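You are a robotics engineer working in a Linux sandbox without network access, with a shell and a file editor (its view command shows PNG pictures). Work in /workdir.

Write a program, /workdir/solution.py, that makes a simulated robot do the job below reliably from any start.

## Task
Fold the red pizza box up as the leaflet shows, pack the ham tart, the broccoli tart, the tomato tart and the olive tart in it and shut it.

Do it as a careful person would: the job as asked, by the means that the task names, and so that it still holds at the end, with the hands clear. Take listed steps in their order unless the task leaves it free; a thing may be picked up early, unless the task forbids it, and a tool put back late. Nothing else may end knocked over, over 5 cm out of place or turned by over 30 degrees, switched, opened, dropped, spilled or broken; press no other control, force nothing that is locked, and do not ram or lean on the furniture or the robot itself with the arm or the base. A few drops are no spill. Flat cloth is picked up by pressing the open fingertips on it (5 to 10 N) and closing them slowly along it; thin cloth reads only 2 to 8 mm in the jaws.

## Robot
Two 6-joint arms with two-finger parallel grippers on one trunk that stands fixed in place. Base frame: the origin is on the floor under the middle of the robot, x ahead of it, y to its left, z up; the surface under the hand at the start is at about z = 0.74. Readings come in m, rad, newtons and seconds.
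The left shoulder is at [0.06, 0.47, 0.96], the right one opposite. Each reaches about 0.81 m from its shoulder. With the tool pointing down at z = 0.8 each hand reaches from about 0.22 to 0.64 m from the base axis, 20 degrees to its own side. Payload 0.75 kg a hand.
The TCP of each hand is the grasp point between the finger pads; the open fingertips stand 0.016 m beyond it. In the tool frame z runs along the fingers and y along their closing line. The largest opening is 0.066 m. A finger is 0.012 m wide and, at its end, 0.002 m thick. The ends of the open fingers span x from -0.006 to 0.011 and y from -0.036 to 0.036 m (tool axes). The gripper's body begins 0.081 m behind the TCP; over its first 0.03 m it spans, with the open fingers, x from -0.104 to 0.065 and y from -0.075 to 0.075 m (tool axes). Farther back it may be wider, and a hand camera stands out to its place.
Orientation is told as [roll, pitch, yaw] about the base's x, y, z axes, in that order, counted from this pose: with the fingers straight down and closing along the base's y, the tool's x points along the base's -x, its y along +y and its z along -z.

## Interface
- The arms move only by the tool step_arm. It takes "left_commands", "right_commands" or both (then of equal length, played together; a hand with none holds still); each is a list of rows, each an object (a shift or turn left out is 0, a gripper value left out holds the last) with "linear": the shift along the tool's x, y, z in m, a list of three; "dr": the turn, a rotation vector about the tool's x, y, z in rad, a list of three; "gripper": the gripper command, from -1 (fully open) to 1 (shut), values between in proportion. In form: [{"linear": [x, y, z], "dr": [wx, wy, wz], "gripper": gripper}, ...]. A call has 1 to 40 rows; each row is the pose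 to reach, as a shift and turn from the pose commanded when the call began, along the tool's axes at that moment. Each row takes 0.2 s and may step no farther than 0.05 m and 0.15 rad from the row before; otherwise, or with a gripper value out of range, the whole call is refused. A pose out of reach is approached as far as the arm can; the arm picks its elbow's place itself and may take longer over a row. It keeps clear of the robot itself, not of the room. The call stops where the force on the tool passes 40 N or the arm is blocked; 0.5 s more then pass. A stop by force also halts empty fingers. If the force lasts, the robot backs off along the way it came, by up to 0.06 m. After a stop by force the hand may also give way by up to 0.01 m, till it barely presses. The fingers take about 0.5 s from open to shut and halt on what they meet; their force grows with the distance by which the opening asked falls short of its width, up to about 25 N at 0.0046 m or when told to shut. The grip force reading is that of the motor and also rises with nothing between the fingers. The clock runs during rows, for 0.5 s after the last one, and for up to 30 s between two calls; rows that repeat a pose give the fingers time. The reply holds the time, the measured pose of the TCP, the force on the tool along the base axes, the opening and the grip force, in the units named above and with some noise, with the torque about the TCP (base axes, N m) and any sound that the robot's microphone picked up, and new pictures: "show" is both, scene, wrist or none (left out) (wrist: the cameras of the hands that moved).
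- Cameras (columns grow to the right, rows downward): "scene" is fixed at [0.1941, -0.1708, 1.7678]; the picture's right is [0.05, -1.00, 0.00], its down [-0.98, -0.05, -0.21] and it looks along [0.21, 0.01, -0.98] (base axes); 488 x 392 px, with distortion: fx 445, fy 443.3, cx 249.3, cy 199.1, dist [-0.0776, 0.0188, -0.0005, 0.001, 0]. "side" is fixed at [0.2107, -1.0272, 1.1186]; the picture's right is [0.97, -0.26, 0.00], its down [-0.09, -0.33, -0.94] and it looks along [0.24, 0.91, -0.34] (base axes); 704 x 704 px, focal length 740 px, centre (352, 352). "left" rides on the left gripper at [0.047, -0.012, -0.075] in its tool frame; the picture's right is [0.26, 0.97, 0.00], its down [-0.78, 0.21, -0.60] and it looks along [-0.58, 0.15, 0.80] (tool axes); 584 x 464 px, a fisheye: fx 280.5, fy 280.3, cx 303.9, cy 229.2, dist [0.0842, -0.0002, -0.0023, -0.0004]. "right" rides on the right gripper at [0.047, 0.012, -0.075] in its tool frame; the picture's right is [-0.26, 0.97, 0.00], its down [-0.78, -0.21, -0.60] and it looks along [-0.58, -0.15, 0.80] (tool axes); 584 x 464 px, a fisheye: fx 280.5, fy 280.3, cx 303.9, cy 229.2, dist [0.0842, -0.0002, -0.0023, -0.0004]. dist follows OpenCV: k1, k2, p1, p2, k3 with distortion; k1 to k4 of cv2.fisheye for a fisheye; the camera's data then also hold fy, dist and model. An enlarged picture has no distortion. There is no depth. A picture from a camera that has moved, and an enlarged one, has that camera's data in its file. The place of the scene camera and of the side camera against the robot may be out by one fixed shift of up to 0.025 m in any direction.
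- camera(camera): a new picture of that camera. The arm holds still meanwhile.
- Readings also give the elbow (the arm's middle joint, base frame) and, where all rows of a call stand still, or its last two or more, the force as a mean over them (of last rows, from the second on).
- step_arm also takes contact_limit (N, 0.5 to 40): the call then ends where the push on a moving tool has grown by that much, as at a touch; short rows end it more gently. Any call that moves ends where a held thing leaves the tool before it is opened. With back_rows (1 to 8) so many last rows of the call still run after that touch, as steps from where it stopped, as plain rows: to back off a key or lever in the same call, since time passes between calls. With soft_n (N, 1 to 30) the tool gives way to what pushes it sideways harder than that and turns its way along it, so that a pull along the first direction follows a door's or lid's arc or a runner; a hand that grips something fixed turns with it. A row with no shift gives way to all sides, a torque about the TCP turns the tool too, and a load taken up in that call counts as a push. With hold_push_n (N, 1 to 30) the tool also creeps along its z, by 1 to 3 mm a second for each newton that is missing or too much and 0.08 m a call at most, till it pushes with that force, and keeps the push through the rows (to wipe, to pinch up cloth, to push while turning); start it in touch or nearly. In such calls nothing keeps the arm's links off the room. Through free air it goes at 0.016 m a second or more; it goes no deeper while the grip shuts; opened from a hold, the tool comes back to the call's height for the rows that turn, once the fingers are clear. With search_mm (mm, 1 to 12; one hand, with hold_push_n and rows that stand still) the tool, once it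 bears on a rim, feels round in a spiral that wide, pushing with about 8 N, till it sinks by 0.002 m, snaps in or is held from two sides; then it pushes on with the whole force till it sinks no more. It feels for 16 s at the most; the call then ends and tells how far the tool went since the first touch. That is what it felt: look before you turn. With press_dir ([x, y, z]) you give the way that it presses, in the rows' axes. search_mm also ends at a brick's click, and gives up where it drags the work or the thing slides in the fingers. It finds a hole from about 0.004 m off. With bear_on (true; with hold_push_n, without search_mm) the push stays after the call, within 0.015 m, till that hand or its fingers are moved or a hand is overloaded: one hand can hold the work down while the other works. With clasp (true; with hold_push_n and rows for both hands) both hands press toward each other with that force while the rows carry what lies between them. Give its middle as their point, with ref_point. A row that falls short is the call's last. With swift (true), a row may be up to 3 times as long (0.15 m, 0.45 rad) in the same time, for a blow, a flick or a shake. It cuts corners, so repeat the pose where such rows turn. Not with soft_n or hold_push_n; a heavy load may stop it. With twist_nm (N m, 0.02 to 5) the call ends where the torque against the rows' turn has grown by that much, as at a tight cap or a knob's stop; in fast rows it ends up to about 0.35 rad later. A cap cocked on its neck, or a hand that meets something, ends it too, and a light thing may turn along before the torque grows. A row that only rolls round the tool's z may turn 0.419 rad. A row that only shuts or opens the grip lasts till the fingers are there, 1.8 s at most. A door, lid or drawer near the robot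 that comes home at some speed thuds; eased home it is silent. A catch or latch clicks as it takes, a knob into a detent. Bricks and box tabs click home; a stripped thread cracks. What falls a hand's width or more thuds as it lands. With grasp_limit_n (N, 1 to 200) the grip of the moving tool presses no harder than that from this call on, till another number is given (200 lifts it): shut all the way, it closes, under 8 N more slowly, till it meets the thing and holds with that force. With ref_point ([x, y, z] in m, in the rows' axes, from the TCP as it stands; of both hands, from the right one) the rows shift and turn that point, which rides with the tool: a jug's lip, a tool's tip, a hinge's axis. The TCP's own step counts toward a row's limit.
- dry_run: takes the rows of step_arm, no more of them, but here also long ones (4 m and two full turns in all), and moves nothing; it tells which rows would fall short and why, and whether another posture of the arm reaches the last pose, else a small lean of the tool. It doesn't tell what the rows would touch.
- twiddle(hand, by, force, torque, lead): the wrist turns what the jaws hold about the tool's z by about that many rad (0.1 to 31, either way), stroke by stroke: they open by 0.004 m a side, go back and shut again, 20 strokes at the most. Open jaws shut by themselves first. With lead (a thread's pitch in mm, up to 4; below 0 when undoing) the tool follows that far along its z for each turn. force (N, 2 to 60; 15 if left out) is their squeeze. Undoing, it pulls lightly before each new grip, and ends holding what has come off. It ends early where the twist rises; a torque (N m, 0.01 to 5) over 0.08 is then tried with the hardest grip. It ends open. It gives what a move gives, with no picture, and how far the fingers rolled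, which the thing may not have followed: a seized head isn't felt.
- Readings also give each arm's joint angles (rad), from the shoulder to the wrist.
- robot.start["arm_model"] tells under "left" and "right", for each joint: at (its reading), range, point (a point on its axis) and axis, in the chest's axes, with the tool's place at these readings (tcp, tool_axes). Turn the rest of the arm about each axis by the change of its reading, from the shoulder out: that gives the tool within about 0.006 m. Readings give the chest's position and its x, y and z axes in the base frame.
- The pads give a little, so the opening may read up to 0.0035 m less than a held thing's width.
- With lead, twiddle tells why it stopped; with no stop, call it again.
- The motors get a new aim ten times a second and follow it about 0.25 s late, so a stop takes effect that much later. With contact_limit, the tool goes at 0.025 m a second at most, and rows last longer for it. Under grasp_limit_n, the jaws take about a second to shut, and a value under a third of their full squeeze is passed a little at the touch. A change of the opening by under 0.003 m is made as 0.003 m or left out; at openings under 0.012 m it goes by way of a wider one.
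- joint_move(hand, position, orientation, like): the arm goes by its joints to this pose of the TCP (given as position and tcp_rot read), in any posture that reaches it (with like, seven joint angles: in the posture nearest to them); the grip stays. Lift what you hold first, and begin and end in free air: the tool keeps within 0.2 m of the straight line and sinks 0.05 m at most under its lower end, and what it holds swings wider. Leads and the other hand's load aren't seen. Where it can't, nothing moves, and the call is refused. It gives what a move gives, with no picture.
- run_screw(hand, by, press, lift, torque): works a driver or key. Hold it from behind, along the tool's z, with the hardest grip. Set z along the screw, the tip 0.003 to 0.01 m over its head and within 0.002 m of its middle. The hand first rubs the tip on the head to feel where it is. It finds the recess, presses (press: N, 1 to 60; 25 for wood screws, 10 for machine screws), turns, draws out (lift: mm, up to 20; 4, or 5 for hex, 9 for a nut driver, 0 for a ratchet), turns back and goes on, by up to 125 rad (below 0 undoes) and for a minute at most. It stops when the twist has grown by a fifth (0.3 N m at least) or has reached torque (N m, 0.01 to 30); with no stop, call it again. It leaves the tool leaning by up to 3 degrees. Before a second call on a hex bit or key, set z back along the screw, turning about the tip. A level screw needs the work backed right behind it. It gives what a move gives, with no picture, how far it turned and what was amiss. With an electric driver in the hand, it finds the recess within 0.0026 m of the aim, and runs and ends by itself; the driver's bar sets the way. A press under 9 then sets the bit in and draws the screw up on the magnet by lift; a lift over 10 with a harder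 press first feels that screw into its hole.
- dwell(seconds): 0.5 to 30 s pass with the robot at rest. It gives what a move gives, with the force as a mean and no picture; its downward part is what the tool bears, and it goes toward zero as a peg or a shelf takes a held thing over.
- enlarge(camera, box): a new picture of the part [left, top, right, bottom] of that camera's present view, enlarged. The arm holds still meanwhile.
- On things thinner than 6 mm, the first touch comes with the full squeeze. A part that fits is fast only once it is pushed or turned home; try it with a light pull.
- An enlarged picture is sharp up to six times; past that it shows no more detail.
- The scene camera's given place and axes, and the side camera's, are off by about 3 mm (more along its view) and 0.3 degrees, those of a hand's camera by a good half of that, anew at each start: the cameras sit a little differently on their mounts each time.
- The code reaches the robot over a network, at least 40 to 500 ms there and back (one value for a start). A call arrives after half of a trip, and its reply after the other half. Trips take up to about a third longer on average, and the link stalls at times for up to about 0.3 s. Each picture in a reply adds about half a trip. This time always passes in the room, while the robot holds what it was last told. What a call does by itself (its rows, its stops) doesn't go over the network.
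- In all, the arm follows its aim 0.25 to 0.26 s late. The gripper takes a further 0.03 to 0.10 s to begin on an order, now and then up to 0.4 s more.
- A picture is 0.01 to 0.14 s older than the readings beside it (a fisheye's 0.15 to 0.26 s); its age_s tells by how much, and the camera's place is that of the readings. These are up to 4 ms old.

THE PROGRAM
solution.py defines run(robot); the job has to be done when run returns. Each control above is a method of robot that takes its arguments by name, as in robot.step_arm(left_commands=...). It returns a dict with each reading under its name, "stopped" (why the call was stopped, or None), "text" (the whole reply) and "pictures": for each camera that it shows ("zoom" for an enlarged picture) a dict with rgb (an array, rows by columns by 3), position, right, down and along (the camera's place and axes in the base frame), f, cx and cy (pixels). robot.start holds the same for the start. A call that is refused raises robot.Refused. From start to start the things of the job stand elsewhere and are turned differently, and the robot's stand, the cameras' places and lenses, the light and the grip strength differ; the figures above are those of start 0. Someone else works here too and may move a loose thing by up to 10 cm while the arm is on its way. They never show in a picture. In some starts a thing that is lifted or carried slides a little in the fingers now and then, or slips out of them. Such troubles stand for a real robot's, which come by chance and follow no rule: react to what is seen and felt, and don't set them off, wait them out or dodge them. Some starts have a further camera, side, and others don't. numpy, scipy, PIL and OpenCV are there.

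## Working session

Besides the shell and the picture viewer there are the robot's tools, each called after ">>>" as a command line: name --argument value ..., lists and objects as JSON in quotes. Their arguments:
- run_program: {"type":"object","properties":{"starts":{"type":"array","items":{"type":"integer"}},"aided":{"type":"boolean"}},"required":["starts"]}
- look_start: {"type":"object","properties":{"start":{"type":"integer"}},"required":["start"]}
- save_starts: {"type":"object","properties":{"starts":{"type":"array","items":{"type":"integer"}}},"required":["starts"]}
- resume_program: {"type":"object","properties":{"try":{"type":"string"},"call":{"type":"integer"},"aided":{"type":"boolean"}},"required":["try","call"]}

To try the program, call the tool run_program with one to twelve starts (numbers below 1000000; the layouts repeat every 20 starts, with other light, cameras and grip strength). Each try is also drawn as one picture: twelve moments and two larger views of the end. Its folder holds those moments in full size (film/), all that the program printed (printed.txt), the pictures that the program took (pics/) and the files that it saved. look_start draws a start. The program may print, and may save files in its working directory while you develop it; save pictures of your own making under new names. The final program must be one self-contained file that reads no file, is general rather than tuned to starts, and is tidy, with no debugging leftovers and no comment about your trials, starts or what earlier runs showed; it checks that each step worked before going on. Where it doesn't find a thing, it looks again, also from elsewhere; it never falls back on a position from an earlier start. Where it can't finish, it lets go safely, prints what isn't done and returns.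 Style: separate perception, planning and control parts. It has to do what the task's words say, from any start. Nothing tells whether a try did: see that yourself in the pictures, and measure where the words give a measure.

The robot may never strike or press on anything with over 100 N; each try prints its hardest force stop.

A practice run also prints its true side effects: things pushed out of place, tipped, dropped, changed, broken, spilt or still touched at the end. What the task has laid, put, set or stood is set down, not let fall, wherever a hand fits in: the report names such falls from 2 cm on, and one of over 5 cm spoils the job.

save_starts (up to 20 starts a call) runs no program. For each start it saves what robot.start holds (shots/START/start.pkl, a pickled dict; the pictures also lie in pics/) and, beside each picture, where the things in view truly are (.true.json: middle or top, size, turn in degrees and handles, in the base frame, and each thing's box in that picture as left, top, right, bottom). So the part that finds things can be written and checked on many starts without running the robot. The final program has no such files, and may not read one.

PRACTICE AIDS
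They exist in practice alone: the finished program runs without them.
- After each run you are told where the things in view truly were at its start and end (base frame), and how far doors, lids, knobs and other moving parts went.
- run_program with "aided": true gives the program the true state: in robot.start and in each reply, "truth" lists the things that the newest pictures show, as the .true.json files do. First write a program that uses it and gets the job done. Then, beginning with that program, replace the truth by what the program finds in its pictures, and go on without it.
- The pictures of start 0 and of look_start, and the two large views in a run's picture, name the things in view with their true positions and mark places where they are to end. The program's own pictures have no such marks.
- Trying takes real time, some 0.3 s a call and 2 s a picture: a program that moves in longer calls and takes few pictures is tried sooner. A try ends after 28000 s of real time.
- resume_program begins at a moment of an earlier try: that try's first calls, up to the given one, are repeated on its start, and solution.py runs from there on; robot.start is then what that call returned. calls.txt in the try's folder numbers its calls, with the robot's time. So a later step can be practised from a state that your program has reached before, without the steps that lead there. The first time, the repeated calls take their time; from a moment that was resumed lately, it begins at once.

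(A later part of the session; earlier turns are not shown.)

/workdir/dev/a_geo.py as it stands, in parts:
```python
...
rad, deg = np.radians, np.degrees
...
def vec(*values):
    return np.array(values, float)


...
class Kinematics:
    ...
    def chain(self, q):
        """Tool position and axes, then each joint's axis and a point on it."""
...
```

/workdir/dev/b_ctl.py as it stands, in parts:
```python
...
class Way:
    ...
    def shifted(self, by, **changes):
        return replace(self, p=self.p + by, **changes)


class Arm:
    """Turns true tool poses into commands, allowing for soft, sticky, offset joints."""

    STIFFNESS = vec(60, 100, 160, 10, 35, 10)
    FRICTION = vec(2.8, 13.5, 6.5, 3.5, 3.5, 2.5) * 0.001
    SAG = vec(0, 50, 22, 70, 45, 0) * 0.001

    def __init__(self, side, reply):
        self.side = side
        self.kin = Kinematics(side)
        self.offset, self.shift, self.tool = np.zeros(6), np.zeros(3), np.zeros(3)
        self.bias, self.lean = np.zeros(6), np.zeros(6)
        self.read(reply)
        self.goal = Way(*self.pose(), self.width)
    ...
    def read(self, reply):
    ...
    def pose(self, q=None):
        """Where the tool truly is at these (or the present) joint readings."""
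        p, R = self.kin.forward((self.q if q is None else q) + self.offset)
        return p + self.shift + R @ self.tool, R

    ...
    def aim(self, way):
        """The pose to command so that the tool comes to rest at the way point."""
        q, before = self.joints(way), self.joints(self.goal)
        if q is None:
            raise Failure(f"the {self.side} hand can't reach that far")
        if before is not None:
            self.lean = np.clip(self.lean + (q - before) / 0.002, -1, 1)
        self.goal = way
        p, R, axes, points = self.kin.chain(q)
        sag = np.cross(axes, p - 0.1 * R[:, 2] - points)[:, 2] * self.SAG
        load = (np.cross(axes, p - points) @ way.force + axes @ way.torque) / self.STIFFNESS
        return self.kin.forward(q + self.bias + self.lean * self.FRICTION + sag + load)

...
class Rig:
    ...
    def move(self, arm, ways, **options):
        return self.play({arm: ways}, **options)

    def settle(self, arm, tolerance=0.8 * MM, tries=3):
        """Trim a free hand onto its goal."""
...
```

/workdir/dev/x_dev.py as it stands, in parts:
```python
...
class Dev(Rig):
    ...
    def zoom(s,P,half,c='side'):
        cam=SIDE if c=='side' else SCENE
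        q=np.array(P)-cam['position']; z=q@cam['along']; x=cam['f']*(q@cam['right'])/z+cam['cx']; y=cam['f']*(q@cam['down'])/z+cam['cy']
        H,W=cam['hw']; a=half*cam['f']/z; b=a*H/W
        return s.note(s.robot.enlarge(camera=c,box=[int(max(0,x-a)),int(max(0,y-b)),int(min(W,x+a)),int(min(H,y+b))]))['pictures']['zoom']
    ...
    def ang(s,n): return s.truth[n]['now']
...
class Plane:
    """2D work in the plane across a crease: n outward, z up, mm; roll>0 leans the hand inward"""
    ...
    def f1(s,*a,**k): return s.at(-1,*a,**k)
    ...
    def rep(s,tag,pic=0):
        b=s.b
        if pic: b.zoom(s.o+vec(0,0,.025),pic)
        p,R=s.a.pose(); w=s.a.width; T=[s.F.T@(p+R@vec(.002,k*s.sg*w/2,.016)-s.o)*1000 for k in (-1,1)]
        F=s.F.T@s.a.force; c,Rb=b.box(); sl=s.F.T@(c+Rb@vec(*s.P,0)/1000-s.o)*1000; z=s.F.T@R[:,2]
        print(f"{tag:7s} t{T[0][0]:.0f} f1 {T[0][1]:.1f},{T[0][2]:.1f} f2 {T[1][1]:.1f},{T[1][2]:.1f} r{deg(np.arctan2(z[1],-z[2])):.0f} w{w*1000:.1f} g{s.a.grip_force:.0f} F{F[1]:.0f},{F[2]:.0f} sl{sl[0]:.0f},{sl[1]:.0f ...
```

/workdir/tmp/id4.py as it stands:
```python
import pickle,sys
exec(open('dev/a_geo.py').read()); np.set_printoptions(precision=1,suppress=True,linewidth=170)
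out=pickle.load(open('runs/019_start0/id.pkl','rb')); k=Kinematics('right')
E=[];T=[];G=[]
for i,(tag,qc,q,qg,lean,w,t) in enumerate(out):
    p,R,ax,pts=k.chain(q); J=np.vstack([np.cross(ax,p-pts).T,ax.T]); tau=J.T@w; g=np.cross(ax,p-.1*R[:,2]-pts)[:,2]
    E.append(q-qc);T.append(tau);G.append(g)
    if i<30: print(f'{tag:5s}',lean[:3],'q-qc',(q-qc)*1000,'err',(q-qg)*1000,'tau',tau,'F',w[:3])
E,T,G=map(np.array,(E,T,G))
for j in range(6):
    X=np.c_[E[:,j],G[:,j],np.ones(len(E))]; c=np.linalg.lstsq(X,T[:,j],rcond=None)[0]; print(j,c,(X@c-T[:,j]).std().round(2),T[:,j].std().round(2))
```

```bash
cd /workdir && cat >> tmp/id4.py <<'EOF'
tags=np.array([o[0] for o in out]); grp=np.cumsum(tags=='far')-1; L=np.array([o[4] for o in out])
m=tags=='press'
for j in range(6):
    X=np.c_[E[m,j],np.eye(3)[grp[m]]]; c=np.linalg.lstsq(X,T[m,j],rcond=None)[0]; print('press',j,c,(X@c-T[m,j]).std().round(2),T[m,j].std().round(2))
# force-only fit
Js=[]
for o in out:
    p,R,ax,pts=k.chain(o[2]); Js.append(np.vstack([np.cross(ax,p-pts).T,ax.T]))
W=np.array([o[5] for o in out])
for nm,est in [('lsq3',lambda J:np.linalg.pinv(J[:3].T)),('full',lambda J:np.linalg.pinv(J.T)[:3])]:
    X=np.vstack([np.c_[est(J)*e,(est(J)*g)[:,1:5]] for J,e,g in zip(Js,E,G)]); c=np.linalg.lstsq(X,W[:,:3].ravel(),rcond=None)[0]; print(nm,c,(X@c-W[:,:3].ravel()).std())
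m=(tags=='hold')
for j in range(6):
    mm=m&(abs(L[:,j])>.99); X=np.c_[L[mm,j],G[mm,j]]; c=np.linalg.lstsq(X,E[mm,j]*1000,rcond=1e-6)[0]; print('free',j,c,(X@c-E[mm,j]*1000).std().round(1),mm.sum())
for i in np.where(m)[0][9:]: print(L[i],E[i]*1000,(G[i]*100)[1:5])
EOF
python3 tmp/id4.py | tail -34
```

```text
4 [122.1  22.5  -0.3] 1.08 1.39
5 [3.6 0.  0. ] 0.08 0.08
press 0 [166.5  -0.3   0.3   0.2] 0.61 1.45
press 1 [247.2  -2.1  -3.5  -0.5] 1.11 2.64
press 2 [446.5  -0.4  -2.   -0.6] 1.71 3.12
press 3 [50.6  0.   0.4 -0.1] 0.35 1.0
press 4 [116.    0.2   0.9   0.5] 0.86 1.38
press 5 [ 7.8 -0.   0.   0.1] 0.08 0.12
lsq3 [135.1 177.6 309.3 121.4 214.9  -0.    7.2   9.1  10.    5. ] 3.5185765421168003
full [141.1 117.9 173.7 -19.4 -84.4   4.3   7.1   6.9   2.1  30.3] 5.202494831304718
free 0 [-0.3  0. ] 1.4 27
free 1 [-17.9 -51.3] 3.8 24
free 2 [ -5.5 -26.2] 4.7 14
free 3 [  -1.4 -123.4] 5.7 23
free 4 [ -2.1 -15.3] 3.5 24
free 5 [-4.2  0. ] 5.8 25
[-1.  1.  1. -1. -1. -1.] [ 1.5  5.2  1.3 -1.1  2.2  3.1] [-53.4 -25.4   3.4   3.4]
[-1.  1.  1. -1. -1. -1.] [ 1.3 10.2 -8.1 -0.2  7.4  5.2] [-53.5 -25.1   3.4   3.4]
[-1.  -1.  -0.4 -1.   1.   1. ] [ 0.  49.8 11.9  0.9 -3.6 -4.8] [-53.2 -24.8   3.4   3.6]
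[-1.   1.   0.1 -1.  -1.  -0.1] [-0.1 17.1  9.5 -3.4 -4.4 -1. ] [-53.3 -24.9   3.3   3.5]
[-1.   1.   0.6 -1.  -1.  -1. ] [-0.2 11.9  7.9 -3.1 -1.   3.6] [-53.3 -24.9   3.3   3.5]
[-1.   0.2  0.4 -1.  -0.1 -0.6] [ 0.  25.6  9.  -3.6 -4.9  2.7] [-53.3 -24.9   3.3   3.5]
[-1.  -1.  -1.  -0.7  1.   1. ] [-0.1 53.1  9.  -3.7  0.3 -1.3] [-53.4 -25.4   3.4   3.5]
[-1.   1.   1.  -0.7 -1.  -1. ] [ 0.   0.9 13.5 -6.2 -5.4  4.3] [-53.3 -24.5   3.3   3.5]
[-1.   1.  -0.1 -0.6 -1.  -1. ] [-0.3  9.3  7.9 -6.4  8.7  9.4] [-53.3 -24.3   3.2   3.6]
[-1.  1.  1.  1. -1. -1.] [ 0.7 -1.8  2.2 -4.5 -0.2  6.3] [-30.3 -18.7   2.2   1.4]
[-1.  1.  1.  1. -1. -1.] [  3.2  -3.5  -2.8 -22.   -0.3  27.2] [-30.4 -17.    1.9   2. ]
[-1.  -1.  -0.1 -1.   1.   1. ] [ 1.5 28.3  7.5  2.5 -3.5 -4.4] [-30.3 -17.7   2.    1.8]
[-1.   1.   0.3  1.  -1.  -1. ] [ 2.5 -2.   3.8  5.2  1.1 -2.1] [-30.4 -17.6   2.    1.9]
[-1.   1.   0.6  1.  -1.  -1. ] [ 0.7 -1.9  1.4  2.1  3.  -3.4] [-30.4 -17.3   2.    2. ]
[-1.  -0.7  0.5 -1.  -0.2  1. ] [ 1.4 25.3  1.9  5.2 -1.7 -5.9] [-30.4 -17.3   2.    1.9]
[-1. -1. -1. -1.  1.  1.] [-4.7 25.4 14.  -3.2  3.4  1.4] [-30.3 -20.5   2.4   0.9]
[-1.  1.  1.  1. -1. -1.] [ -1.1  -4.4   0.  -16.2   1.5  14.1] [-30.4 -15.    1.7   2.7]
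[-1.   1.   0.1  1.  -1.  -1. ] [ 0.3 -2.7  7.5 -6.7  1.5  3.8] [-30.3 -14.    1.6   3.1]
```

```bash
cd /workdir && python3 - <<'EOF'
s=open('dev/b_ctl.py').read()
s=s.replace("STIFFNESS = vec(60, 100, 160, 10, 35, 10)","STIFFNESS = vec(165, 245, 420, 50, 115, 15)")
s=s.replace("FRICTION = vec(2.8, 13.5, 6.5, 3.5, 3.5, 2.5) * 0.001","FRICTION = vec(0.7, 4.5, 5.0, 2.5, 2.5, 2.5) * 0.001\n    LOAD_FRICTION = vec(0, 28, 0, 0, 0, 0) * 0.001")
s=s.replace("SAG = vec(0, 50, 22, 70, 45, 0) * 0.001","SAG = vec(0, 49, 25, 70, 25, 0) * 0.001")
s=s.replace("""        self.goal = way
        p, R, axes, points = self.kin.chain(q)
        sag = np.cross(axes, p - 0.1 * R[:, 2] - points)[:, 2] * self.SAG
""","""            self.bias *= np.exp(-np.abs(q - before).max() / 0.3)
        self.goal = way
        p, R, axes, points = self.kin.chain(q)
        lever = np.cross(axes, p - 0.1 * R[:, 2] - points)[:, 2]
        friction = self.lean * (self.FRICTION + self.LOAD_FRICTION * np.abs(lever))
""")
s=s.replace("q + self.bias + self.lean * self.FRICTION + sag + load","q + self.bias + friction + self.SAG * lever + load")
open('dev/b_ctl.py','w').write(s)
EOF
./mk e5.py
```

```text
(no output)
```

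>>> run_program --starts '[0]' --aided true

```text
start 0: the program ran to its end; ended at 97 s after 54 calls; force stops 0; side effects: none; picture: runs/020_start0/film.png
truly, at the start (base frame, m): red pizza box middle [0.376, -0.22, 0.741], turned -171.0 degrees; ham tart middle [0.365, 0.156, 0.758], turned 80.0 degrees; red pizza box inside top [0.376, -0.221, 0.743], turned -171.0 degrees; broccoli tart middle [0.377, 0.021, 0.759], turned 151.0 degrees; tomato tart middle [0.457, 0.164, 0.759], turned 106.0 degrees; olive tart middle [0.536, -0.019, 0.756], turned -139.0 degrees; red pizza box front wall middle [0.358, -0.103, 0.741], turned to -0.0 degrees (shut 90.0, open 0.0); red pizza box wall top middle [0.354, -0.073, 0.741], turned to -0.0 degrees (shut 90.0, open 0.0); red pizza box right front ear middle [0.247, -0.121, 0.741], turned to -0.0 degrees (shut 90.0, open 0.0); red pizza box inner wall middle [0.349, -0.044, 0.741], turned to -0.0 degrees (shut 90.0, open 0.0); red pizza box right side middle [0.264, -0.237, 0.741], turned to 0.0 degrees (shut 90.0, open 0.0); serving slate middle [0.46, 0.085, 0.744], turned -90.0 degrees; red pizza box left front ear middle [0.47, -0.087, 0.741], turned to -0.0 degrees (shut 90.0, open 0.0); red pizza box left side middle [0.488, -0.203, 0.741], turned to 0.0 degrees (shut 90.0, open 0.0); red pizza box back wall middle [0.394, -0.337, 0.741], turned to -0.0 degrees (shut 90.0, open 0.0); red pizza box right back ear middle [0.282, -0.353, 0.741], turned to 0.0 degrees (shut 90.0, open 0.0)
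truly, at the end (base frame, m): red pizza box middle [0.367, -0.212, 0.742], turned -167.0 degrees; ham tart middle [0.362, 0.171, 0.756], turned 88.0 degrees; red pizza box inside top [0.367, -0.214, 0.743], turned -167.0 degrees; broccoli tart middle [0.372, 0.039, 0.759], turned 147.0 degrees; tomato tart middle [0.46, 0.177, 0.759], turned 102.0 degrees; olive tart middle [0.532, -0.017, 0.755], turned -131.0 degrees; red pizza box left back ear middle [0.498, -0.282, 0.769], turned to 72.2 degrees (shut 90.0, open 0.0); red pizza box back wall middle [0.393, -0.327, 0.742], turned to -0.0 degrees (shut 90.0, open 0.0); red pizza box left lid wing middle [0.519, -0.418, 0.742], turned to 0.0 degrees (shut 90.0, open 0.0); red pizza box left side middle [0.477, -0.187, 0.742], turned to -0.0 degrees (shut 90.0, open 0.0); red pizza box lid middle [0.418, -0.438, 0.742], turned to 0.0 degrees (shut 90.0, open 0.0); box leaflet middle [0.731, -0.282, 0.873], turned -83.0 degrees; red pizza box right back ear middle [0.283, -0.352, 0.742], turned to 0.0 degrees (shut 90.0, open 0.0); red pizza box left front ear middle [0.45, -0.072, 0.742], turned to 0.1 degrees (shut 90.0, open 0.0); red pizza box right lid wing middle [0.319, -0.464, 0.742], turned to 0.0 degrees (shut 90.0, open 0.0); red pizza box lid flap middle [0.442, -0.543, 0.742], turned to 0.1 degrees (shut 90.0, open 0.0)
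truly, parts that move: red pizza box front wall turns from 90 (shut) to 0 (open) degrees: -0 at the start, -0 to 0.6 on the way, 0 at the end; red pizza box wall top turns from 90 (shut) to 0 (open) degrees: -0 at the start, -0 to -0 on the way, -0 at the end; red pizza box right front ear turns from 90 (shut) to 0 (open) degrees: -0 at the start, -0 to -0 on the way, -0 at the end; red pizza box inner wall turns from 90 (shut) to 0 (open) degrees: -0 at the start, -0 to -0 on the way, -0 at the end; red pizza box right side turns from 90 (shut) to 0 (open) degrees: 0 at the start, 0 to 0.3 on the way, 0.3 at the end; red pizza box left front ear turns from 90 (shut) to 0 (open) degrees: -0 at the start, -0 to 0.2 on the way, 0.1 at the end; red pizza box left side turns from 90 (shut) to 0 (open) degrees: 0 at the start, -0.1 to 0.6 on the way, -0 at the end; red pizza box back wall turns from 90 (shut) to 0 (open) degrees: -0 at the start, -0 to -0 on the way, -0 at the end
near    t-1 f1 3.3,12.5 f2 69.3,9.2 r-3 w66.0 g0 F-1,4 sl0,0 z0 | 
trim    t-1 f1 3.8,12.9 f2 69.8,9.6 r-3 w66.0 g0 F0,-7 sl0,0 z0 | 
press   t-2 f1 4.2,3.9 f2 69.7,0.6 r-3 w65.6 g0 F0,15 sl0,0 z0 | 
close   t-2 f1 7.6,3.8 f2 61.4,1.3 r-3 w53.8 g10 F3,15 sl1,3 z1 | 
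roll    t-2 f1 3.2,7.2 f2 39.6,46.6 r47 w53.6 g9 F5,19 sl1,3 z1 | lbe=50
up      t-1 f1 4.1,79.5 f2 69.7,79.6 r0 w65.6 g0 F-4,-3 sl1,3 z1 | lbe=21
== again 21.3 -6.098526344867068
near    t0 f1 -5.8,12.9 f2 59.8,12.8 r-0 w65.6 g0 F-0,4 sl0,0 z1 | lbe=21
trim    t0 f1 -5.9,11.9 f2 59.7,11.9 r0 w65.6 g0 F1,-6 sl0,0 z1 | lbe=21
press   t-1 f1 -6.3,3.7 f2 59.3,3.6 r-0 w65.6 g0 F0,19 sl0,0 z1 | lbe=21
close   t-1 f1 -6.0,3.5 f2 53.2,3.3 r-0 w59.2 g9 F1,17 sl0,0 z1 | lbe=21
roll15  t-1 f1 -1.0,4.0 f2 50.1,17.6 r15 w52.8 g8 F4,15 sl-0,-1 z1 | lbe=37
roll30  t-1 f1 -1.5,4.4 f2 43.5,30.4 r30 w52.0 g8 F8,18 sl-0,-1 z1 | lbe=53
roll45  t-1 f1 -2.5,4.8 f2 33.8,41.0 r45 w51.2 g8 F8,20 sl-0,-1 z1 | lbe=68
up      t-1 f1 -7.1,79.7 f2 58.9,80.0 r0 w66.0 g0 F-3,-4 sl-1,-5 z1 | lbe=33
== again 33.3 -10
near    t-1 f1 -10.1,13.0 f2 55.9,12.8 r-0 w66.0 g0 F-0,3 sl0,0 z1 | lbe=33
trim    t-0 f1 -11.0,11.6 f2 55.0,11.4 r-0 w66.0 g0 F-3,-5 sl0,0 z1 | lbe=33
press   t-0 f1 -10.3,3.5 f2 55.3,3.3 r-0 w65.6 g0 F-0,20 sl0,0 z1 | lbe=33
close   t-0 f1 -9.6,3.5 f2 38.0,3.1 r-1 w47.6 g4 F-2,15 sl-1,1 z1 | lbe=49
roll15  t2 f1 -2.6,4.0 f2 14.4,8.3 r14 w17.6 g2 F-1,12 sl1,7 z1 | lbe=91
roll30  t3 f1 4.8,3.9 f2 6.7,5.0 r30 w2.2 g12 F11,16 sl2,8 z1 | lbe=117
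roll45  t-1 f1 -1.3,4.0 f2 1.7,7.0 r45 w4.2 g10 F9,21 sl-3,2 z0 | lbe=126
up      t-0 f1 -10.3,79.5 f2 55.3,79.6 r0 w65.6 g0 F-3,-4 sl-1,-7 z1 | lbe=69
== again 69.1 -10
near    t-1 f1 -9.8,12.5 f2 55.8,12.3 r-0 w65.6 g0 F-1,4 sl0,0 z1 | lbe=69
trim    t-1 f1 -10.4,13.7 f2 55.2,13.7 r-0 w65.6 g0 F3,2 sl0,0 z1 | lbe=69
press   t-2 f1 -10.3,3.7 f2 55.3,3.8 r0 w65.6 g0 F2,15 sl0,0 z1 | lbe=69
close   t-0 f1 -6.6,3.7 f2 5.2,3.6 r-1 w11.8 g4 F-2,14 sl2,5 z1 | lbe=90
roll15  t-1 f1 -1.2,4.6 f2 0.7,5.2 r16 w2.0 g22 F5,17 sl1,1 z1 | lbe=106
roll30  t-1 f1 -2.1,4.2 f2 -0.4,5.2 r30 w2.0 g10 F9,19 sl1,1 z1 | lbe=119
roll45  t-1 f1 -3.0,3.9 f2 -1.2,5.8 r45 w2.6 g12 F13,21 sl1,1 z1 | lbe=128
up      t-1 f1 -11.5,79.7 f2 54.5,79.7 r-0 w66.0 g0 F-4,-4 sl2,-8 z1 | lbe=72
```

```bash
cd /workdir
cat > dev/e7.py <<'EOF'
def run(robot):
    b=Dev(robot); a=b.right; name='left side'; N=(0,-16); b.zoom(vec(.45,-.25,.75),.2)
    def approach(P,d,r0):
        b.move(a,[P.f1(d,90,r0,66)]); b.move(a,[P.f1(d,12,r0,66)],speed=.012); b.settle(a)
        b.move(a,[P.f1(d,3.3,r0,66),P.f1(d,3.3,r0,66,F=N)],speed=.003,hold=2); P.rep('press')
    def leave(P,d,roll):
        w=a.width*1000
        b.move(a,[P.f1(d,5,roll,w,0),P.f1(d,7,roll,w)]+[P.f1(d,8,roll,x) for x in np.linspace(w,66,5)[1:]],speed=.003,hold=1)
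        b.move(a,[P.f1(d,15,roll,66),P.f1(d,40,roll/2,66),P.f1(d,90,0,66)],speed=.012); P.rep('up',.1)
    P=Plane(b,a,name,at=(86.5,-97)); approach(P,-9,0); d=-8
    b.move(a,[P.f1(d,3.3,0,60,0,F=N)],speed=.002,hold=3,grasp_limit_n=14); P.rep('close',.1)
    for roll in (10,20,30,40,50):
        b.move(a,[P.f1(d,3.8,roll,a.width*1000,0,F=N)],speed=.006,turn=.06); P.rep(f'roll{roll}',.1*(roll in(20,50)))
        if a.width<.04: break
    leave(P,d,roll)
    for top in (45,45):
        P=Plane(b,a,name,at=(86.5,-20)); th=b.ang(name); e=53.2*np.cos(rad(th)); d=-11; print('== again',th)
        if th<4: break
        approach(P,d,0); w=max(e-d,5)
        b.move(a,[P.f1(d,3.3,0,(66+w)/2,F=N),P.f1(d,3.3,0,w,0,F=N)],speed=.002,hold=3,grasp_limit_n=14); P.rep('close')
        for roll in (10,20,30,top):
            b.move(a,[P.f1(d,3.8,roll,a.width*1000,0,F=N)],speed=.006,turn=.06); P.rep(f'roll{roll}',.1*(roll==top))
        leave(P,d,top)
EOF
./mk e7.py
```

```text
(no output)
```

>>> resume_program --try "020_start0" --call 54 --aided true

```text
start 0: the program ran to its end; ended at 186 s after 51 calls; force stops 0; side effects: none; picture: runs/021_start0/film.png
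truly, at the start (base frame, m): red pizza box middle [0.376, -0.22, 0.741], turned -171.0 degrees; ham tart middle [0.365, 0.156, 0.758], turned 80.0 degrees; red pizza box inside top [0.376, -0.221, 0.743], turned -171.0 degrees; broccoli tart middle [0.377, 0.021, 0.759], turned 151.0 degrees; tomato tart middle [0.457, 0.164, 0.759], turned 106.0 degrees; olive tart middle [0.536, -0.019, 0.756], turned -139.0 degrees; red pizza box front wall middle [0.358, -0.103, 0.741], turned to -0.0 degrees (shut 90.0, open 0.0); red pizza box wall top middle [0.354, -0.073, 0.741], turned to -0.0 degrees (shut 90.0, open 0.0); red pizza box right front ear middle [0.247, -0.121, 0.741], turned to -0.0 degrees (shut 90.0, open 0.0); red pizza box inner wall middle [0.349, -0.044, 0.741], turned to -0.0 degrees (shut 90.0, open 0.0); red pizza box right side middle [0.264, -0.237, 0.741], turned to 0.0 degrees (shut 90.0, open 0.0); serving slate middle [0.46, 0.085, 0.744], turned -90.0 degrees; red pizza box left front ear middle [0.47, -0.087, 0.741], turned to -0.0 degrees (shut 90.0, open 0.0); red pizza box left side middle [0.488, -0.203, 0.741], turned to 0.0 degrees (shut 90.0, open 0.0); red pizza box back wall middle [0.394, -0.337, 0.741], turned to -0.0 degrees (shut 90.0, open 0.0); red pizza box right back ear middle [0.282, -0.353, 0.741], turned to 0.0 degrees (shut 90.0, open 0.0)
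truly, at the end (base frame, m): red pizza box middle [0.341, -0.213, 0.742], turned -162.0 degrees; ham tart middle [0.362, 0.171, 0.756], turned 88.0 degrees; red pizza box inside top [0.341, -0.215, 0.743], turned -162.0 degrees; broccoli tart middle [0.372, 0.039, 0.759], turned 147.0 degrees; tomato tart middle [0.46, 0.177, 0.759], turned 102.0 degrees; olive tart middle [0.532, -0.017, 0.755], turned -131.0 degrees; red pizza box left side middle [0.439, -0.182, 0.763], turned to 52.0 degrees (shut 90.0, open 0.0); red pizza box left back ear middle [0.448, -0.283, 0.779], turned to 68.8 degrees (shut 90.0, open 0.0); red pizza box left front ear middle [0.403, -0.07, 0.762], turned to 0.1 degrees (shut 90.0, open 0.0); red pizza box back wall middle [0.377, -0.326, 0.741], turned to -0.0 degrees (shut 90.0, open 0.0); red pizza box front wall middle [0.305, -0.101, 0.742], turned to 0.2 degrees (shut 90.0, open 0.0); red pizza box wall top middle [0.296, -0.072, 0.742], turned to -0.0 degrees (shut 90.0, open 0.0); red pizza box left lid wing middle [0.51, -0.406, 0.742], turned to 0.6 degrees (shut 90.0, open 0.0); red pizza box inner wall middle [0.287, -0.044, 0.742], turned to -0.0 degrees (shut 90.0, open 0.0); red pizza box right side middle [0.233, -0.247, 0.742], turned to 0.1 degrees (shut 90.0, open 0.0); red pizza box lid middle [0.411, -0.434, 0.741], turned to -0.0 degrees (shut 90.0, open 0.0)
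truly, parts that move: red pizza box front wall turns from 90 (shut) to 0 (open) degrees: -0 at the start, -0 to 0.9 on the way, 0.2 at the end; red pizza box wall top turns from 90 (shut) to 0 (open) degrees: -0 at the start, -0 to -0 on the way, -0 at the end; red pizza box right front ear turns from 90 (shut) to 0 (open) degrees: -0 at the start, -0 to -0 on the way, -0 at the end; red pizza box inner wall turns from 90 (shut) to 0 (open) degrees: -0 at the start, -0 to -0 on the way, -0 at the end; red pizza box right side turns from 90 (shut) to 0 (open) degrees: 0 at the start, 0 to 0.3 on the way, 0.1 at the end; red pizza box left front ear turns from 90 (shut) to 0 (open) degrees: -0 at the start, -0 to 0.2 on the way, 0.1 at the end; red pizza box left side turns from 90 (shut) to 0 (open) degrees: 0 at the start, -0.1 to 93.2 on the way, 52 at the end; red pizza box back wall turns from 90 (shut) to 0 (open) degrees: -0 at the start, -3.1 to 0.2 on the way, -0 at the end
press   t-1 f1 -9.3,3.3 f2 56.7,3.2 r-0 w66.0 g0 F-8,22 sl0,0 z0 | lbe=72
close   t-1 f1 -0.1,3.4 f2 46.9,3.6 r0 w47.0 g4 F10,2 sl0,-4 z1 | lbe=71 ls=1
roll10  t1 f1 -7.3,0.8 f2 38.5,8.7 r10 w46.4 g16 F11,3 sl0,-12 z0 | lbe=63 ls=8
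roll20  t1 f1 -8.1,1.1 f2 35.7,16.4 r19 w46.4 g15 F15,3 sl-0,-13 z0 | lbe=63 ls=17
roll30  t2 f1 -8.3,1.4 f2 32.0,24.3 r30 w46.4 g15 F10,2 sl1,-15 z0 | lbe=62 ls=27
roll40  t1 f1 -8.4,2.5 f2 27.4,32.1 r40 w46.4 g15 F3,18 sl1,-15 z1 | lbe=62 ls=36 rbe=1
roll50  t1 f1 -8.3,3.3 f2 21.8,38.6 r49 w46.4 g15 F4,20 sl1,-15 z1 | lbe=63 ls=46 rbe=1
up      t-2 f1 -8.5,89.7 f2 57.1,89.8 r0 w65.6 g0 F-14,0 sl-14,7 z1 | lbe=69 ls=19 rbe=1
== again 19.2
press   t0 f1 -9.3,3.8 f2 56.3,4.1 r0 w65.6 g0 F-8,16 sl0,0 z0 | lbe=69 ls=19 rbe=1
close   t1 f1 -3.1,3.5 f2 43.7,3.8 r0 w46.8 g11 F6,4 sl-0,-4 z0 | lbe=69 ls=22 rbe=1
roll10  t1 f1 -1.2,9.2 f2 35.7,16.3 r11 w37.6 g14 F15,8 sl1,-9 z0 | lbe=69 ls=37 rbe=1
roll20  t1 f1 -3.8,11.3 f2 29.4,24.2 r21 w35.6 g12 F15,10 sl-0,-10 z0 | lbe=69 ls=48 rbe=1
roll30  t1 f1 -5.2,12.4 f2 25.3,30.8 r31 w35.6 g13 F10,10 sl-0,-10 z0 | lbe=69 ls=58
roll45  t1 f1 -7.9,11.1 f2 18.9,38.6 r46 w38.4 g15 F-3,28 sl-0,-10 z0 | lbe=69 ls=71
up      t-1 f1 -11.6,89.6 f2 54.4,89.6 r0 w66.0 g0 F-14,1 sl0,-14 z1 | lbe=69 ls=36
== again 35.9
press   t0 f1 -11.9,3.7 f2 54.1,3.5 r-0 w66.0 g0 F-4,20 sl0,0 z0 | lbe=69 ls=36
close   t-0 f1 -2.7,3.6 f2 34.5,3.6 r-0 w37.2 g3 F5,6 sl-0,-1 z0 | lbe=69 ls=45
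roll10  t-0 f1 -1.3,3.7 f2 13.7,6.2 r10 w15.2 g8 F4,9 sl-0,-1 z0 | lbe=69 ls=80
roll20  t2 f1 -7.9,5.0 f2 3.4,9.1 r20 w12.0 g16 F15,7 sl2,-7 z2 | lbe=69 bw=-3 ls=93 fw=1
roll30  t3 f1 -10.8,5.5 f2 6.7,15.9 r30 w20.4 g15 F10,4 sl4,-10 z2 | lbe=69 bw=-3 ls=93 fw=1
roll45  t2 f1 -10.7,4.3 f2 12.0,27.4 r46 w32.4 g16 F6,24 sl4,-10 z0 | lbe=69 ls=92 fw=1
up      t-0 f1 -12.3,89.7 f2 53.7,89.8 r0 w66.0 g0 F-14,0 sl-0,-13 z1 | lbe=69 ls=52
```

```bash
cd /workdir
cat > dev/e8.py <<'EOF'
def run(robot):
    b=Dev(robot); a=b.right
    for name,at,Pz,lat,g in [('left side',(86.5,-30),22,0,12),('left side',(86.5,-30),22,7,12),('left side',(86.5,-30),26,8,16),('left lid wing',None,22,6,12),('lid flap',None,26,6,15),('right side',(-86.5,-30),20,8,9)]:
        b.zoom(vec(.4,-.35,.75),.25)
        P=Plane(b,a,name,at=at); print('==',name,Pz,lat,g,P.sg)
        if b.ang(name)>3: continue
        d=P.L+3-66; r0=-3; N=(0,-Pz); w=P.L-d-1
        b.move(a,[a.goal.shifted(Z*.02),P.f1(d,90,r0,66)]); b.move(a,[P.f1(d,12,r0,66)],speed=.012); b.settle(a)
        b.move(a,[P.f1(d,3.3,r0,66),P.f1(d,3.3,r0,66,F=N)],speed=.003,hold=1); P.rep('press'); N=(-lat,-Pz)
        b.move(a,[P.f1(d,3.3,r0,w,0,F=(0,-Pz))]*4+[P.f1(d,3.3,r0,w,0,F=N)],speed=.002,hold=1,grasp_limit_n=g); P.rep('close')
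        for roll in (9,16,30):
            r=rad(roll); w=-d*np.cos(r)+np.sqrt(P.L**2-(d*np.sin(r))**2)-1
            b.move(a,[P.f1(d,3.6,roll,w,0,F=N)],speed=.006,turn=.06,hold=0); P.rep(f'roll{roll}')
            if a.width*1000<w-15: break
        w=a.width*1000
        b.move(a,[P.f1(d,5,roll,w,0),P.f1(d,7,roll,w)]+[P.f1(d,8,roll,x) for x in np.linspace(w,66,4)[1:]]+[P.f1(d,15,roll,66),P.f1(d,60,0,66)],speed=.006,hold=0); P.rep('up')
EOF
./mk e8.py
```

```text
(no output)
```

>>> run_program --starts '[0]' --aided true

```text
start 0: the program ran to its end; ended at 99 s after 46 calls; force stops 0; side effects: none; picture: runs/022_start0/film.png
truly, at the start (base frame, m): red pizza box middle [0.376, -0.22, 0.741], turned -171.0 degrees; ham tart middle [0.365, 0.156, 0.758], turned 80.0 degrees; red pizza box inside top [0.376, -0.221, 0.743], turned -171.0 degrees; broccoli tart middle [0.377, 0.021, 0.759], turned 151.0 degrees; tomato tart middle [0.457, 0.164, 0.759], turned 106.0 degrees; olive tart middle [0.536, -0.019, 0.756], turned -139.0 degrees; red pizza box front wall middle [0.358, -0.103, 0.741], turned to -0.0 degrees (shut 90.0, open 0.0); red pizza box wall top middle [0.354, -0.073, 0.741], turned to -0.0 degrees (shut 90.0, open 0.0); red pizza box right front ear middle [0.247, -0.121, 0.741], turned to -0.0 degrees (shut 90.0, open 0.0); red pizza box inner wall middle [0.349, -0.044, 0.741], turned to -0.0 degrees (shut 90.0, open 0.0); red pizza box right side middle [0.264, -0.237, 0.741], turned to 0.0 degrees (shut 90.0, open 0.0); serving slate middle [0.46, 0.085, 0.744], turned -90.0 degrees; red pizza box left front ear middle [0.47, -0.087, 0.741], turned to -0.0 degrees (shut 90.0, open 0.0); red pizza box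 left side middle [0.488, -0.203, 0.741], turned to 0.0 degrees (shut 90.0, open 0.0); red pizza box back wall middle [0.394, -0.337, 0.741], turned to -0.0 degrees (shut 90.0, open 0.0); red pizza box right back ear middle [0.282, -0.353, 0.741], turned to 0.0 degrees (shut 90.0, open 0.0)
truly, at the end (base frame, m): red pizza box middle [0.382, -0.214, 0.742], turned -172.0 degrees; ham tart middle [0.365, 0.157, 0.758], turned 81.0 degrees; red pizza box inside top [0.383, -0.216, 0.743], turned -172.0 degrees; broccoli tart middle [0.377, 0.023, 0.759], turned 150.0 degrees; tomato tart middle [0.458, 0.166, 0.759], turned 105.0 degrees; olive tart middle [0.536, -0.019, 0.756], turned -138.0 degrees; red pizza box right side middle [0.271, -0.231, 0.747], turned to 12.8 degrees (shut 90.0, open 0.0); red pizza box right back ear middle [0.288, -0.347, 0.747], turned to 0.0 degrees (shut 90.0, open 0.0); red pizza box right front ear middle [0.254, -0.114, 0.747], turned to 0.0 degrees (shut 90.0, open 0.0); red pizza box back wall middle [0.399, -0.331, 0.741], turned to -0.0 degrees (shut 90.0, open 0.0); red pizza box front wall middle [0.365, -0.097, 0.742], turned to 0.1 degrees (shut 90.0, open 0.0); red pizza box right lid wing middle [0.314, -0.462, 0.742], turned to 0.1 degrees (shut 90.0, open 0.0); red pizza box wall top middle [0.361, -0.068, 0.742], turned to 0.0 degrees (shut 90.0, open 0.0); red pizza box left side middle [0.494, -0.198, 0.743], turned to 3.6 degrees (shut 90.0, open 0.0); red pizza box inner wall middle [0.357, -0.039, 0.742], turned to -0.0 degrees (shut 90.0, open 0.0); red pizza box lid middle [0.416, -0.443, 0.741], turned to 0.0 degrees (shut 90.0, open 0.0)
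truly, parts that move: red pizza box front wall turns from 90 (shut) to 0 (open) degrees: -0 at the start, -0 to 0.1 on the way, 0.1 at the end; red pizza box wall top turns from 90 (shut) to 0 (open) degrees: -0 at the start, -0 to -0 on the way, 0 at the end; red pizza box right front ear turns from 90 (shut) to 0 (open) degrees: -0 at the start, -0 to -0 on the way, 0 at the end; red pizza box inner wall turns from 90 (shut) to 0 (open) degrees: -0 at the start, -0 to -0 on the way, -0 at the end; red pizza box right side turns from 90 (shut) to 0 (open) degrees: 0 at the start, 0 to 35.6 on the way, 12.8 at the end; red pizza box left front ear turns from 90 (shut) to 0 (open) degrees: -0 at the start, -0 to -0 on the way, 0 at the end; red pizza box left side turns from 90 (shut) to 0 (open) degrees: 0 at the start, 0 to 13.7 on the way, 3.6 at the end; red pizza box back wall turns from 90 (shut) to 0 (open) degrees: -0 at the start, -0 to -0 on the way, -0 at the end
== left side 22 0 12 -1
press   t1 f1 -8.7,3.7 f2 55.3,0.7 r-3 w64.0 g0 F1,28 sl0,0 z0 | 
close   t1 f1 -7.5,3.6 f2 54.1,1.0 r-2 w61.6 g12 F9,11 sl-1,1 z0 | 
roll9   t1 f1 -7.5,3.8 f2 52.6,13.2 r9 w60.8 g11 F13,10 sl-1,1 z0 | ls=14
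roll16  t1 f1 -5.1,3.4 f2 35.8,14.5 r15 w42.4 g0 F5,13 sl0,1 z0 | ls=4
up      t-0 f1 -10.2,60.1 f2 55.8,60.5 r0 w66.0 g0 F-14,2 sl-1,1 z1 | ls=4
== left side 22 7 12 -1
== left side 26 8 16 -1
== left lid wing 22 6 12 1
press   t0 f1 -16.9,3.7 f2 48.6,0.9 r-2 w65.6 g0 F-10,22 sl0,0 z1 | ls=4
close   t-0 f1 -16.1,3.6 f2 45.0,1.1 r-2 w61.2 g12 F17,10 sl1,1 z1 | ls=4
roll9   t-0 f1 -18.2,3.8 f2 40.7,12.8 r9 w59.6 g11 F16,11 sl-0,-1 z1 | ls=4 llw=16
roll16  t-0 f1 -16.4,3.7 f2 17.9,12.3 r14 w35.4 g1 F-5,14 sl-0,-2 z1 | ls=4 llw=6
up      t1 f1 -18.7,60.1 f2 47.3,60.0 r-0 w66.0 g0 F-12,1 sl1,-1 z1 | ls=4 llw=6
== lid flap 26 6 15 -1
press   t-0 f1 -18.3,4.0 f2 47.0,0.9 r-3 w65.4 g0 F-4,27 sl0,0 z1 | ls=4 llw=6
close   t-0 f1 -13.3,3.6 f2 46.6,1.0 r-2 w60.0 g13 F12,24 sl0,1 z1 | ls=4 llw=6
roll9   t0 f1 -15.8,3.7 f2 42.8,12.6 r9 w59.2 g13 F11,14 sl2,-2 z1 | ls=4 llw=6 lf=15
roll16  t2 f1 -12.0,4.2 f2 16.2,11.8 r15 w29.2 g0 F-2,7 sl3,-4 z1 | ls=4 llw=6 lf=5
up      t1 f1 -19.8,59.1 f2 45.8,59.2 r0 w65.6 g0 F-2,-9 sl3,-6 z1 | ls=4 llw=6 lf=5
== right side 20 8 9 1
press   t1 f1 -10.9,3.9 f2 54.0,0.2 r-3 w65.0 g0 F-1,18 sl0,0 z1 | ls=4 llw=6 lf=5
close   t0 f1 -5.7,2.9 f2 52.0,0.2 r-3 w57.8 g8 F13,21 sl0,0 z0 | ls=4 llw=6 lf=5
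roll9   t0 f1 -6.3,3.3 f2 50.2,11.8 r9 w57.2 g7 F16,19 sl0,0 z0 | rs=13 ls=4 llw=6 lf=5
roll16  t0 f1 -6.9,3.2 f2 47.8,18.6 r16 w56.8 g7 F17,21 sl-0,-1 z0 | rs=20 ls=4 llw=6 lf=5
roll30  t0 f1 -7.9,4.0 f2 40.7,31.4 r29 w55.8 g8 F16,21 sl-0,-1 z0 | rs=36 ls=4 llw=6 lf=5
up      t-0 f1 -10.1,59.9 f2 55.9,60.0 r0 w66.0 g0 F-8,-5 sl-1,-4 z1 | rs=13 ls=4 llw=6 lf=5
```

```bash
cd /workdir
cat > dev/e9.py <<'EOF'
def tipway(P,d,z,roll,w,wc=None,F=(0,0),t=0):
    # d,z: the outer edge of finger 1's tip
    r=rad(roll); return P.f1(d+1.6*np.cos(r),z+1.6*np.sin(r),roll,w,wc,F=F,t=t)
def where(P):
    p,R=P.a.pose(); w=P.a.width*1000; T=P.F.T@(p+R@vec(.002,-P.sg*(w/2000+.0016),.016)-P.o)*1000; z=P.F.T@R[:,2]
    return T[0],T[1],T[2],deg(np.arctan2(z[1],-z[2])),w
def pinch(b,a,name,at,Pz,lat,g,rolls,gap=3,turn=.06):
    b.zoom(vec(.4,-.35,.75),.25)
    P=Plane(b,a,name,at=at); th=b.ang(name); print('==',name,Pz,lat,g,P.sg,th)
    L=P.L*np.cos(rad(th)); d=max(L+gap-66,-14)-1.6; r0=-3; N=(0,-Pz); w=L-d-1.6-1
    b.move(a,[a.goal.shifted(Z*.03),tipway(P,d,90,r0,66)]); b.move(a,[tipway(P,d,12,r0,66)],speed=.012); b.settle(a)
    b.move(a,[tipway(P,d,3.5,r0,66),tipway(P,d,3.5,r0,66,F=N)],speed=.003,hold=1); P.rep('press')
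    t,d,z,r,_=where(P)
    b.move(a,[tipway(P,d,z,r0,w,0,F=N,t=t)]*5,speed=.002,hold=0,grasp_limit_n=g); P.rep('close'); N=(-lat,-Pz)
    for roll in rolls:
        t,d,z,r,w0=where(P); ways=[tipway(P,d,z,r,w0,0,F=N,t=t)]*2
        span=lambda r:-(d+1.6)*np.cos(rad(r))+np.sqrt(P.L**2-((d+1.6)*np.sin(rad(r))-P.L*np.sin(rad(th)))**2)
        for x in np.linspace(r,roll,5)[1:]: ways.append(tipway(P,d,z,x,w0+span(x)-span(r),0,F=N,t=t))
        b.move(a,ways,speed=.006,turn=turn,hold=0); P.rep(f'roll{roll}')
        if a.width*1000<w0-15: break
    t,d,z,roll,w=where(P)
    b.move(a,[tipway(P,d,z+1,roll,w,0),tipway(P,d,z+4,roll,w)]+[tipway(P,d,z+5,roll,x) for x in np.linspace(w,66,4)[1:]]+[tipway(P,d,15,roll,66),tipway(P,d,60,0,66)],speed=.006,hold=0); P.rep('up')
def run(robot):
    b=Dev(robot); a=b.right
    for name,at,Pz,lat,g in [('left lid wing',None,20,6,8),('lid flap',None,20,6,6),('right lid wing',None,20,3,8),('left side',(86.5,-10),20,6,8),('right side',(-86.5,-10),20,0,8),('inner wall',None,20,6,8)]:
        pinch(b,a,name,at,Pz,lat,g,(25,55))
EOF
./mk e9.py
```

```text
(no output)
```

>>> run_program --starts '[0]' --aided true

```text
start 0: the program crashed; ended at 3 s after 3 calls; force stops 0; side effects: none; picture: runs/023_start0/film.png
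truly, at the start (base frame, m): red pizza box middle [0.376, -0.22, 0.741], turned -171.0 degrees; ham tart middle [0.365, 0.156, 0.758], turned 80.0 degrees; red pizza box inside top [0.376, -0.221, 0.743], turned -171.0 degrees; broccoli tart middle [0.377, 0.021, 0.759], turned 151.0 degrees; tomato tart middle [0.457, 0.164, 0.759], turned 106.0 degrees; olive tart middle [0.536, -0.019, 0.756], turned -139.0 degrees; red pizza box front wall middle [0.358, -0.103, 0.741], turned to -0.0 degrees (shut 90.0, open 0.0); red pizza box wall top middle [0.354, -0.073, 0.741], turned to -0.0 degrees (shut 90.0, open 0.0); red pizza box right front ear middle [0.247, -0.121, 0.741], turned to -0.0 degrees (shut 90.0, open 0.0); red pizza box inner wall middle [0.349, -0.044, 0.741], turned to -0.0 degrees (shut 90.0, open 0.0); red pizza box right side middle [0.264, -0.237, 0.741], turned to 0.0 degrees (shut 90.0, open 0.0); serving slate middle [0.46, 0.085, 0.744], turned -90.0 degrees; red pizza box left front ear middle [0.47, -0.087, 0.741], turned to -0.0 degrees (shut 90.0, open 0.0); red pizza box left side middle [0.488, -0.203, 0.741], turned to 0.0 degrees (shut 90.0, open 0.0); red pizza box back wall middle [0.394, -0.337, 0.741], turned to -0.0 degrees (shut 90.0, open 0.0); red pizza box right back ear middle [0.282, -0.353, 0.741], turned to 0.0 degrees (shut 90.0, open 0.0)
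truly, at the end (base frame, m): red pizza box middle [0.376, -0.22, 0.741], turned -171.0 degrees; ham tart middle [0.365, 0.156, 0.758], turned 80.0 degrees; red pizza box inside top [0.376, -0.221, 0.743], turned -171.0 degrees; broccoli tart middle [0.377, 0.021, 0.759], turned 151.0 degrees; tomato tart middle [0.457, 0.164, 0.759], turned 106.0 degrees; olive tart middle [0.536, -0.019, 0.756], turned -139.0 degrees; red pizza box front wall middle [0.358, -0.103, 0.741], turned to -0.0 degrees (shut 90.0, open 0.0); red pizza box wall top middle [0.354, -0.073, 0.741], turned to -0.0 degrees (shut 90.0, open 0.0); red pizza box right front ear middle [0.247, -0.121, 0.741], turned to -0.0 degrees (shut 90.0, open 0.0); red pizza box inner wall middle [0.349, -0.044, 0.741], turned to -0.0 degrees (shut 90.0, open 0.0); red pizza box right side middle [0.264, -0.237, 0.741], turned to 0.0 degrees (shut 90.0, open 0.0); serving slate middle [0.46, 0.085, 0.744], turned -90.0 degrees; red pizza box left front ear middle [0.47, -0.087, 0.741], turned to -0.0 degrees (shut 90.0, open 0.0); red pizza box left side middle [0.488, -0.203, 0.741], turned to 0.0 degrees (shut 90.0, open 0.0); red pizza box back wall middle [0.394, -0.337, 0.741], turned to -0.0 degrees (shut 90.0, open 0.0); red pizza box right back ear middle [0.282, -0.353, 0.741], turned to 0.0 degrees (shut 90.0, open 0.0)
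truly, parts that move: red pizza box front wall turns from 90 (shut) to 0 (open) degrees: -0 at the start, -0 to -0 on the way, -0 at the end; red pizza box wall top turns from 90 (shut) to 0 (open) degrees: -0 at the start, -0 to -0 on the way, -0 at the end; red pizza box right front ear turns from 90 (shut) to 0 (open) degrees: -0 at the start, -0 to -0 on the way, -0 at the end; red pizza box inner wall turns from 90 (shut) to 0 (open) degrees: -0 at the start, -0 to -0 on the way, -0 at the end; red pizza box right side turns from 90 (shut) to 0 (open) degrees: 0 at the start, 0 to 0 on the way, 0 at the end; red pizza box left front ear turns from 90 (shut) to 0 (open) degrees: -0 at the start, -0 to -0 on the way, -0 at the end; red pizza box left side turns from 90 (shut) to 0 (open) degrees: 0 at the start, 0 to 0 on the way, 0 at the end; red pizza box back wall turns from 90 (shut) to 0 (open) degrees: -0 at the start, -0 to -0 on the way, -0 at the end
Traceback (most recent call last):
  File "solution.py", line 369, in run
    pinch(b,a,name,at,Pz,lat,g,(25,55))
    ~~~~~^^^^^^^^^^^^^^^^^^^^^^^^^^^^^^
  File "solution.py", line 352, in pinch
    P=Plane(b,a,name,at=at); th=b.ang(name); print('==',name,Pz,lat,g,P.sg,th)
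                                ~~~~~^^^^^^
  File "solution.py", line 314, in ang
    def ang(s,n): return s.truth[n]['now']
                         ~~~~~~~^^^
KeyError: 'left lid wing'
```

```bash
cd /workdir && sed -i "s/def ang(s,n): return s.truth\[n\]\['now'\]/def ang(s,n): return s.truth.get(n,{'now':0})['now']/" dev/x_dev.py && sed -i "s/    b.zoom(vec(.4,-.35,.75),.25)/    b.zoom(Plane(b,a,name,at=at).o,.15)/" dev/e9.py && ./mk e9.py
```

```text
(no output)
```

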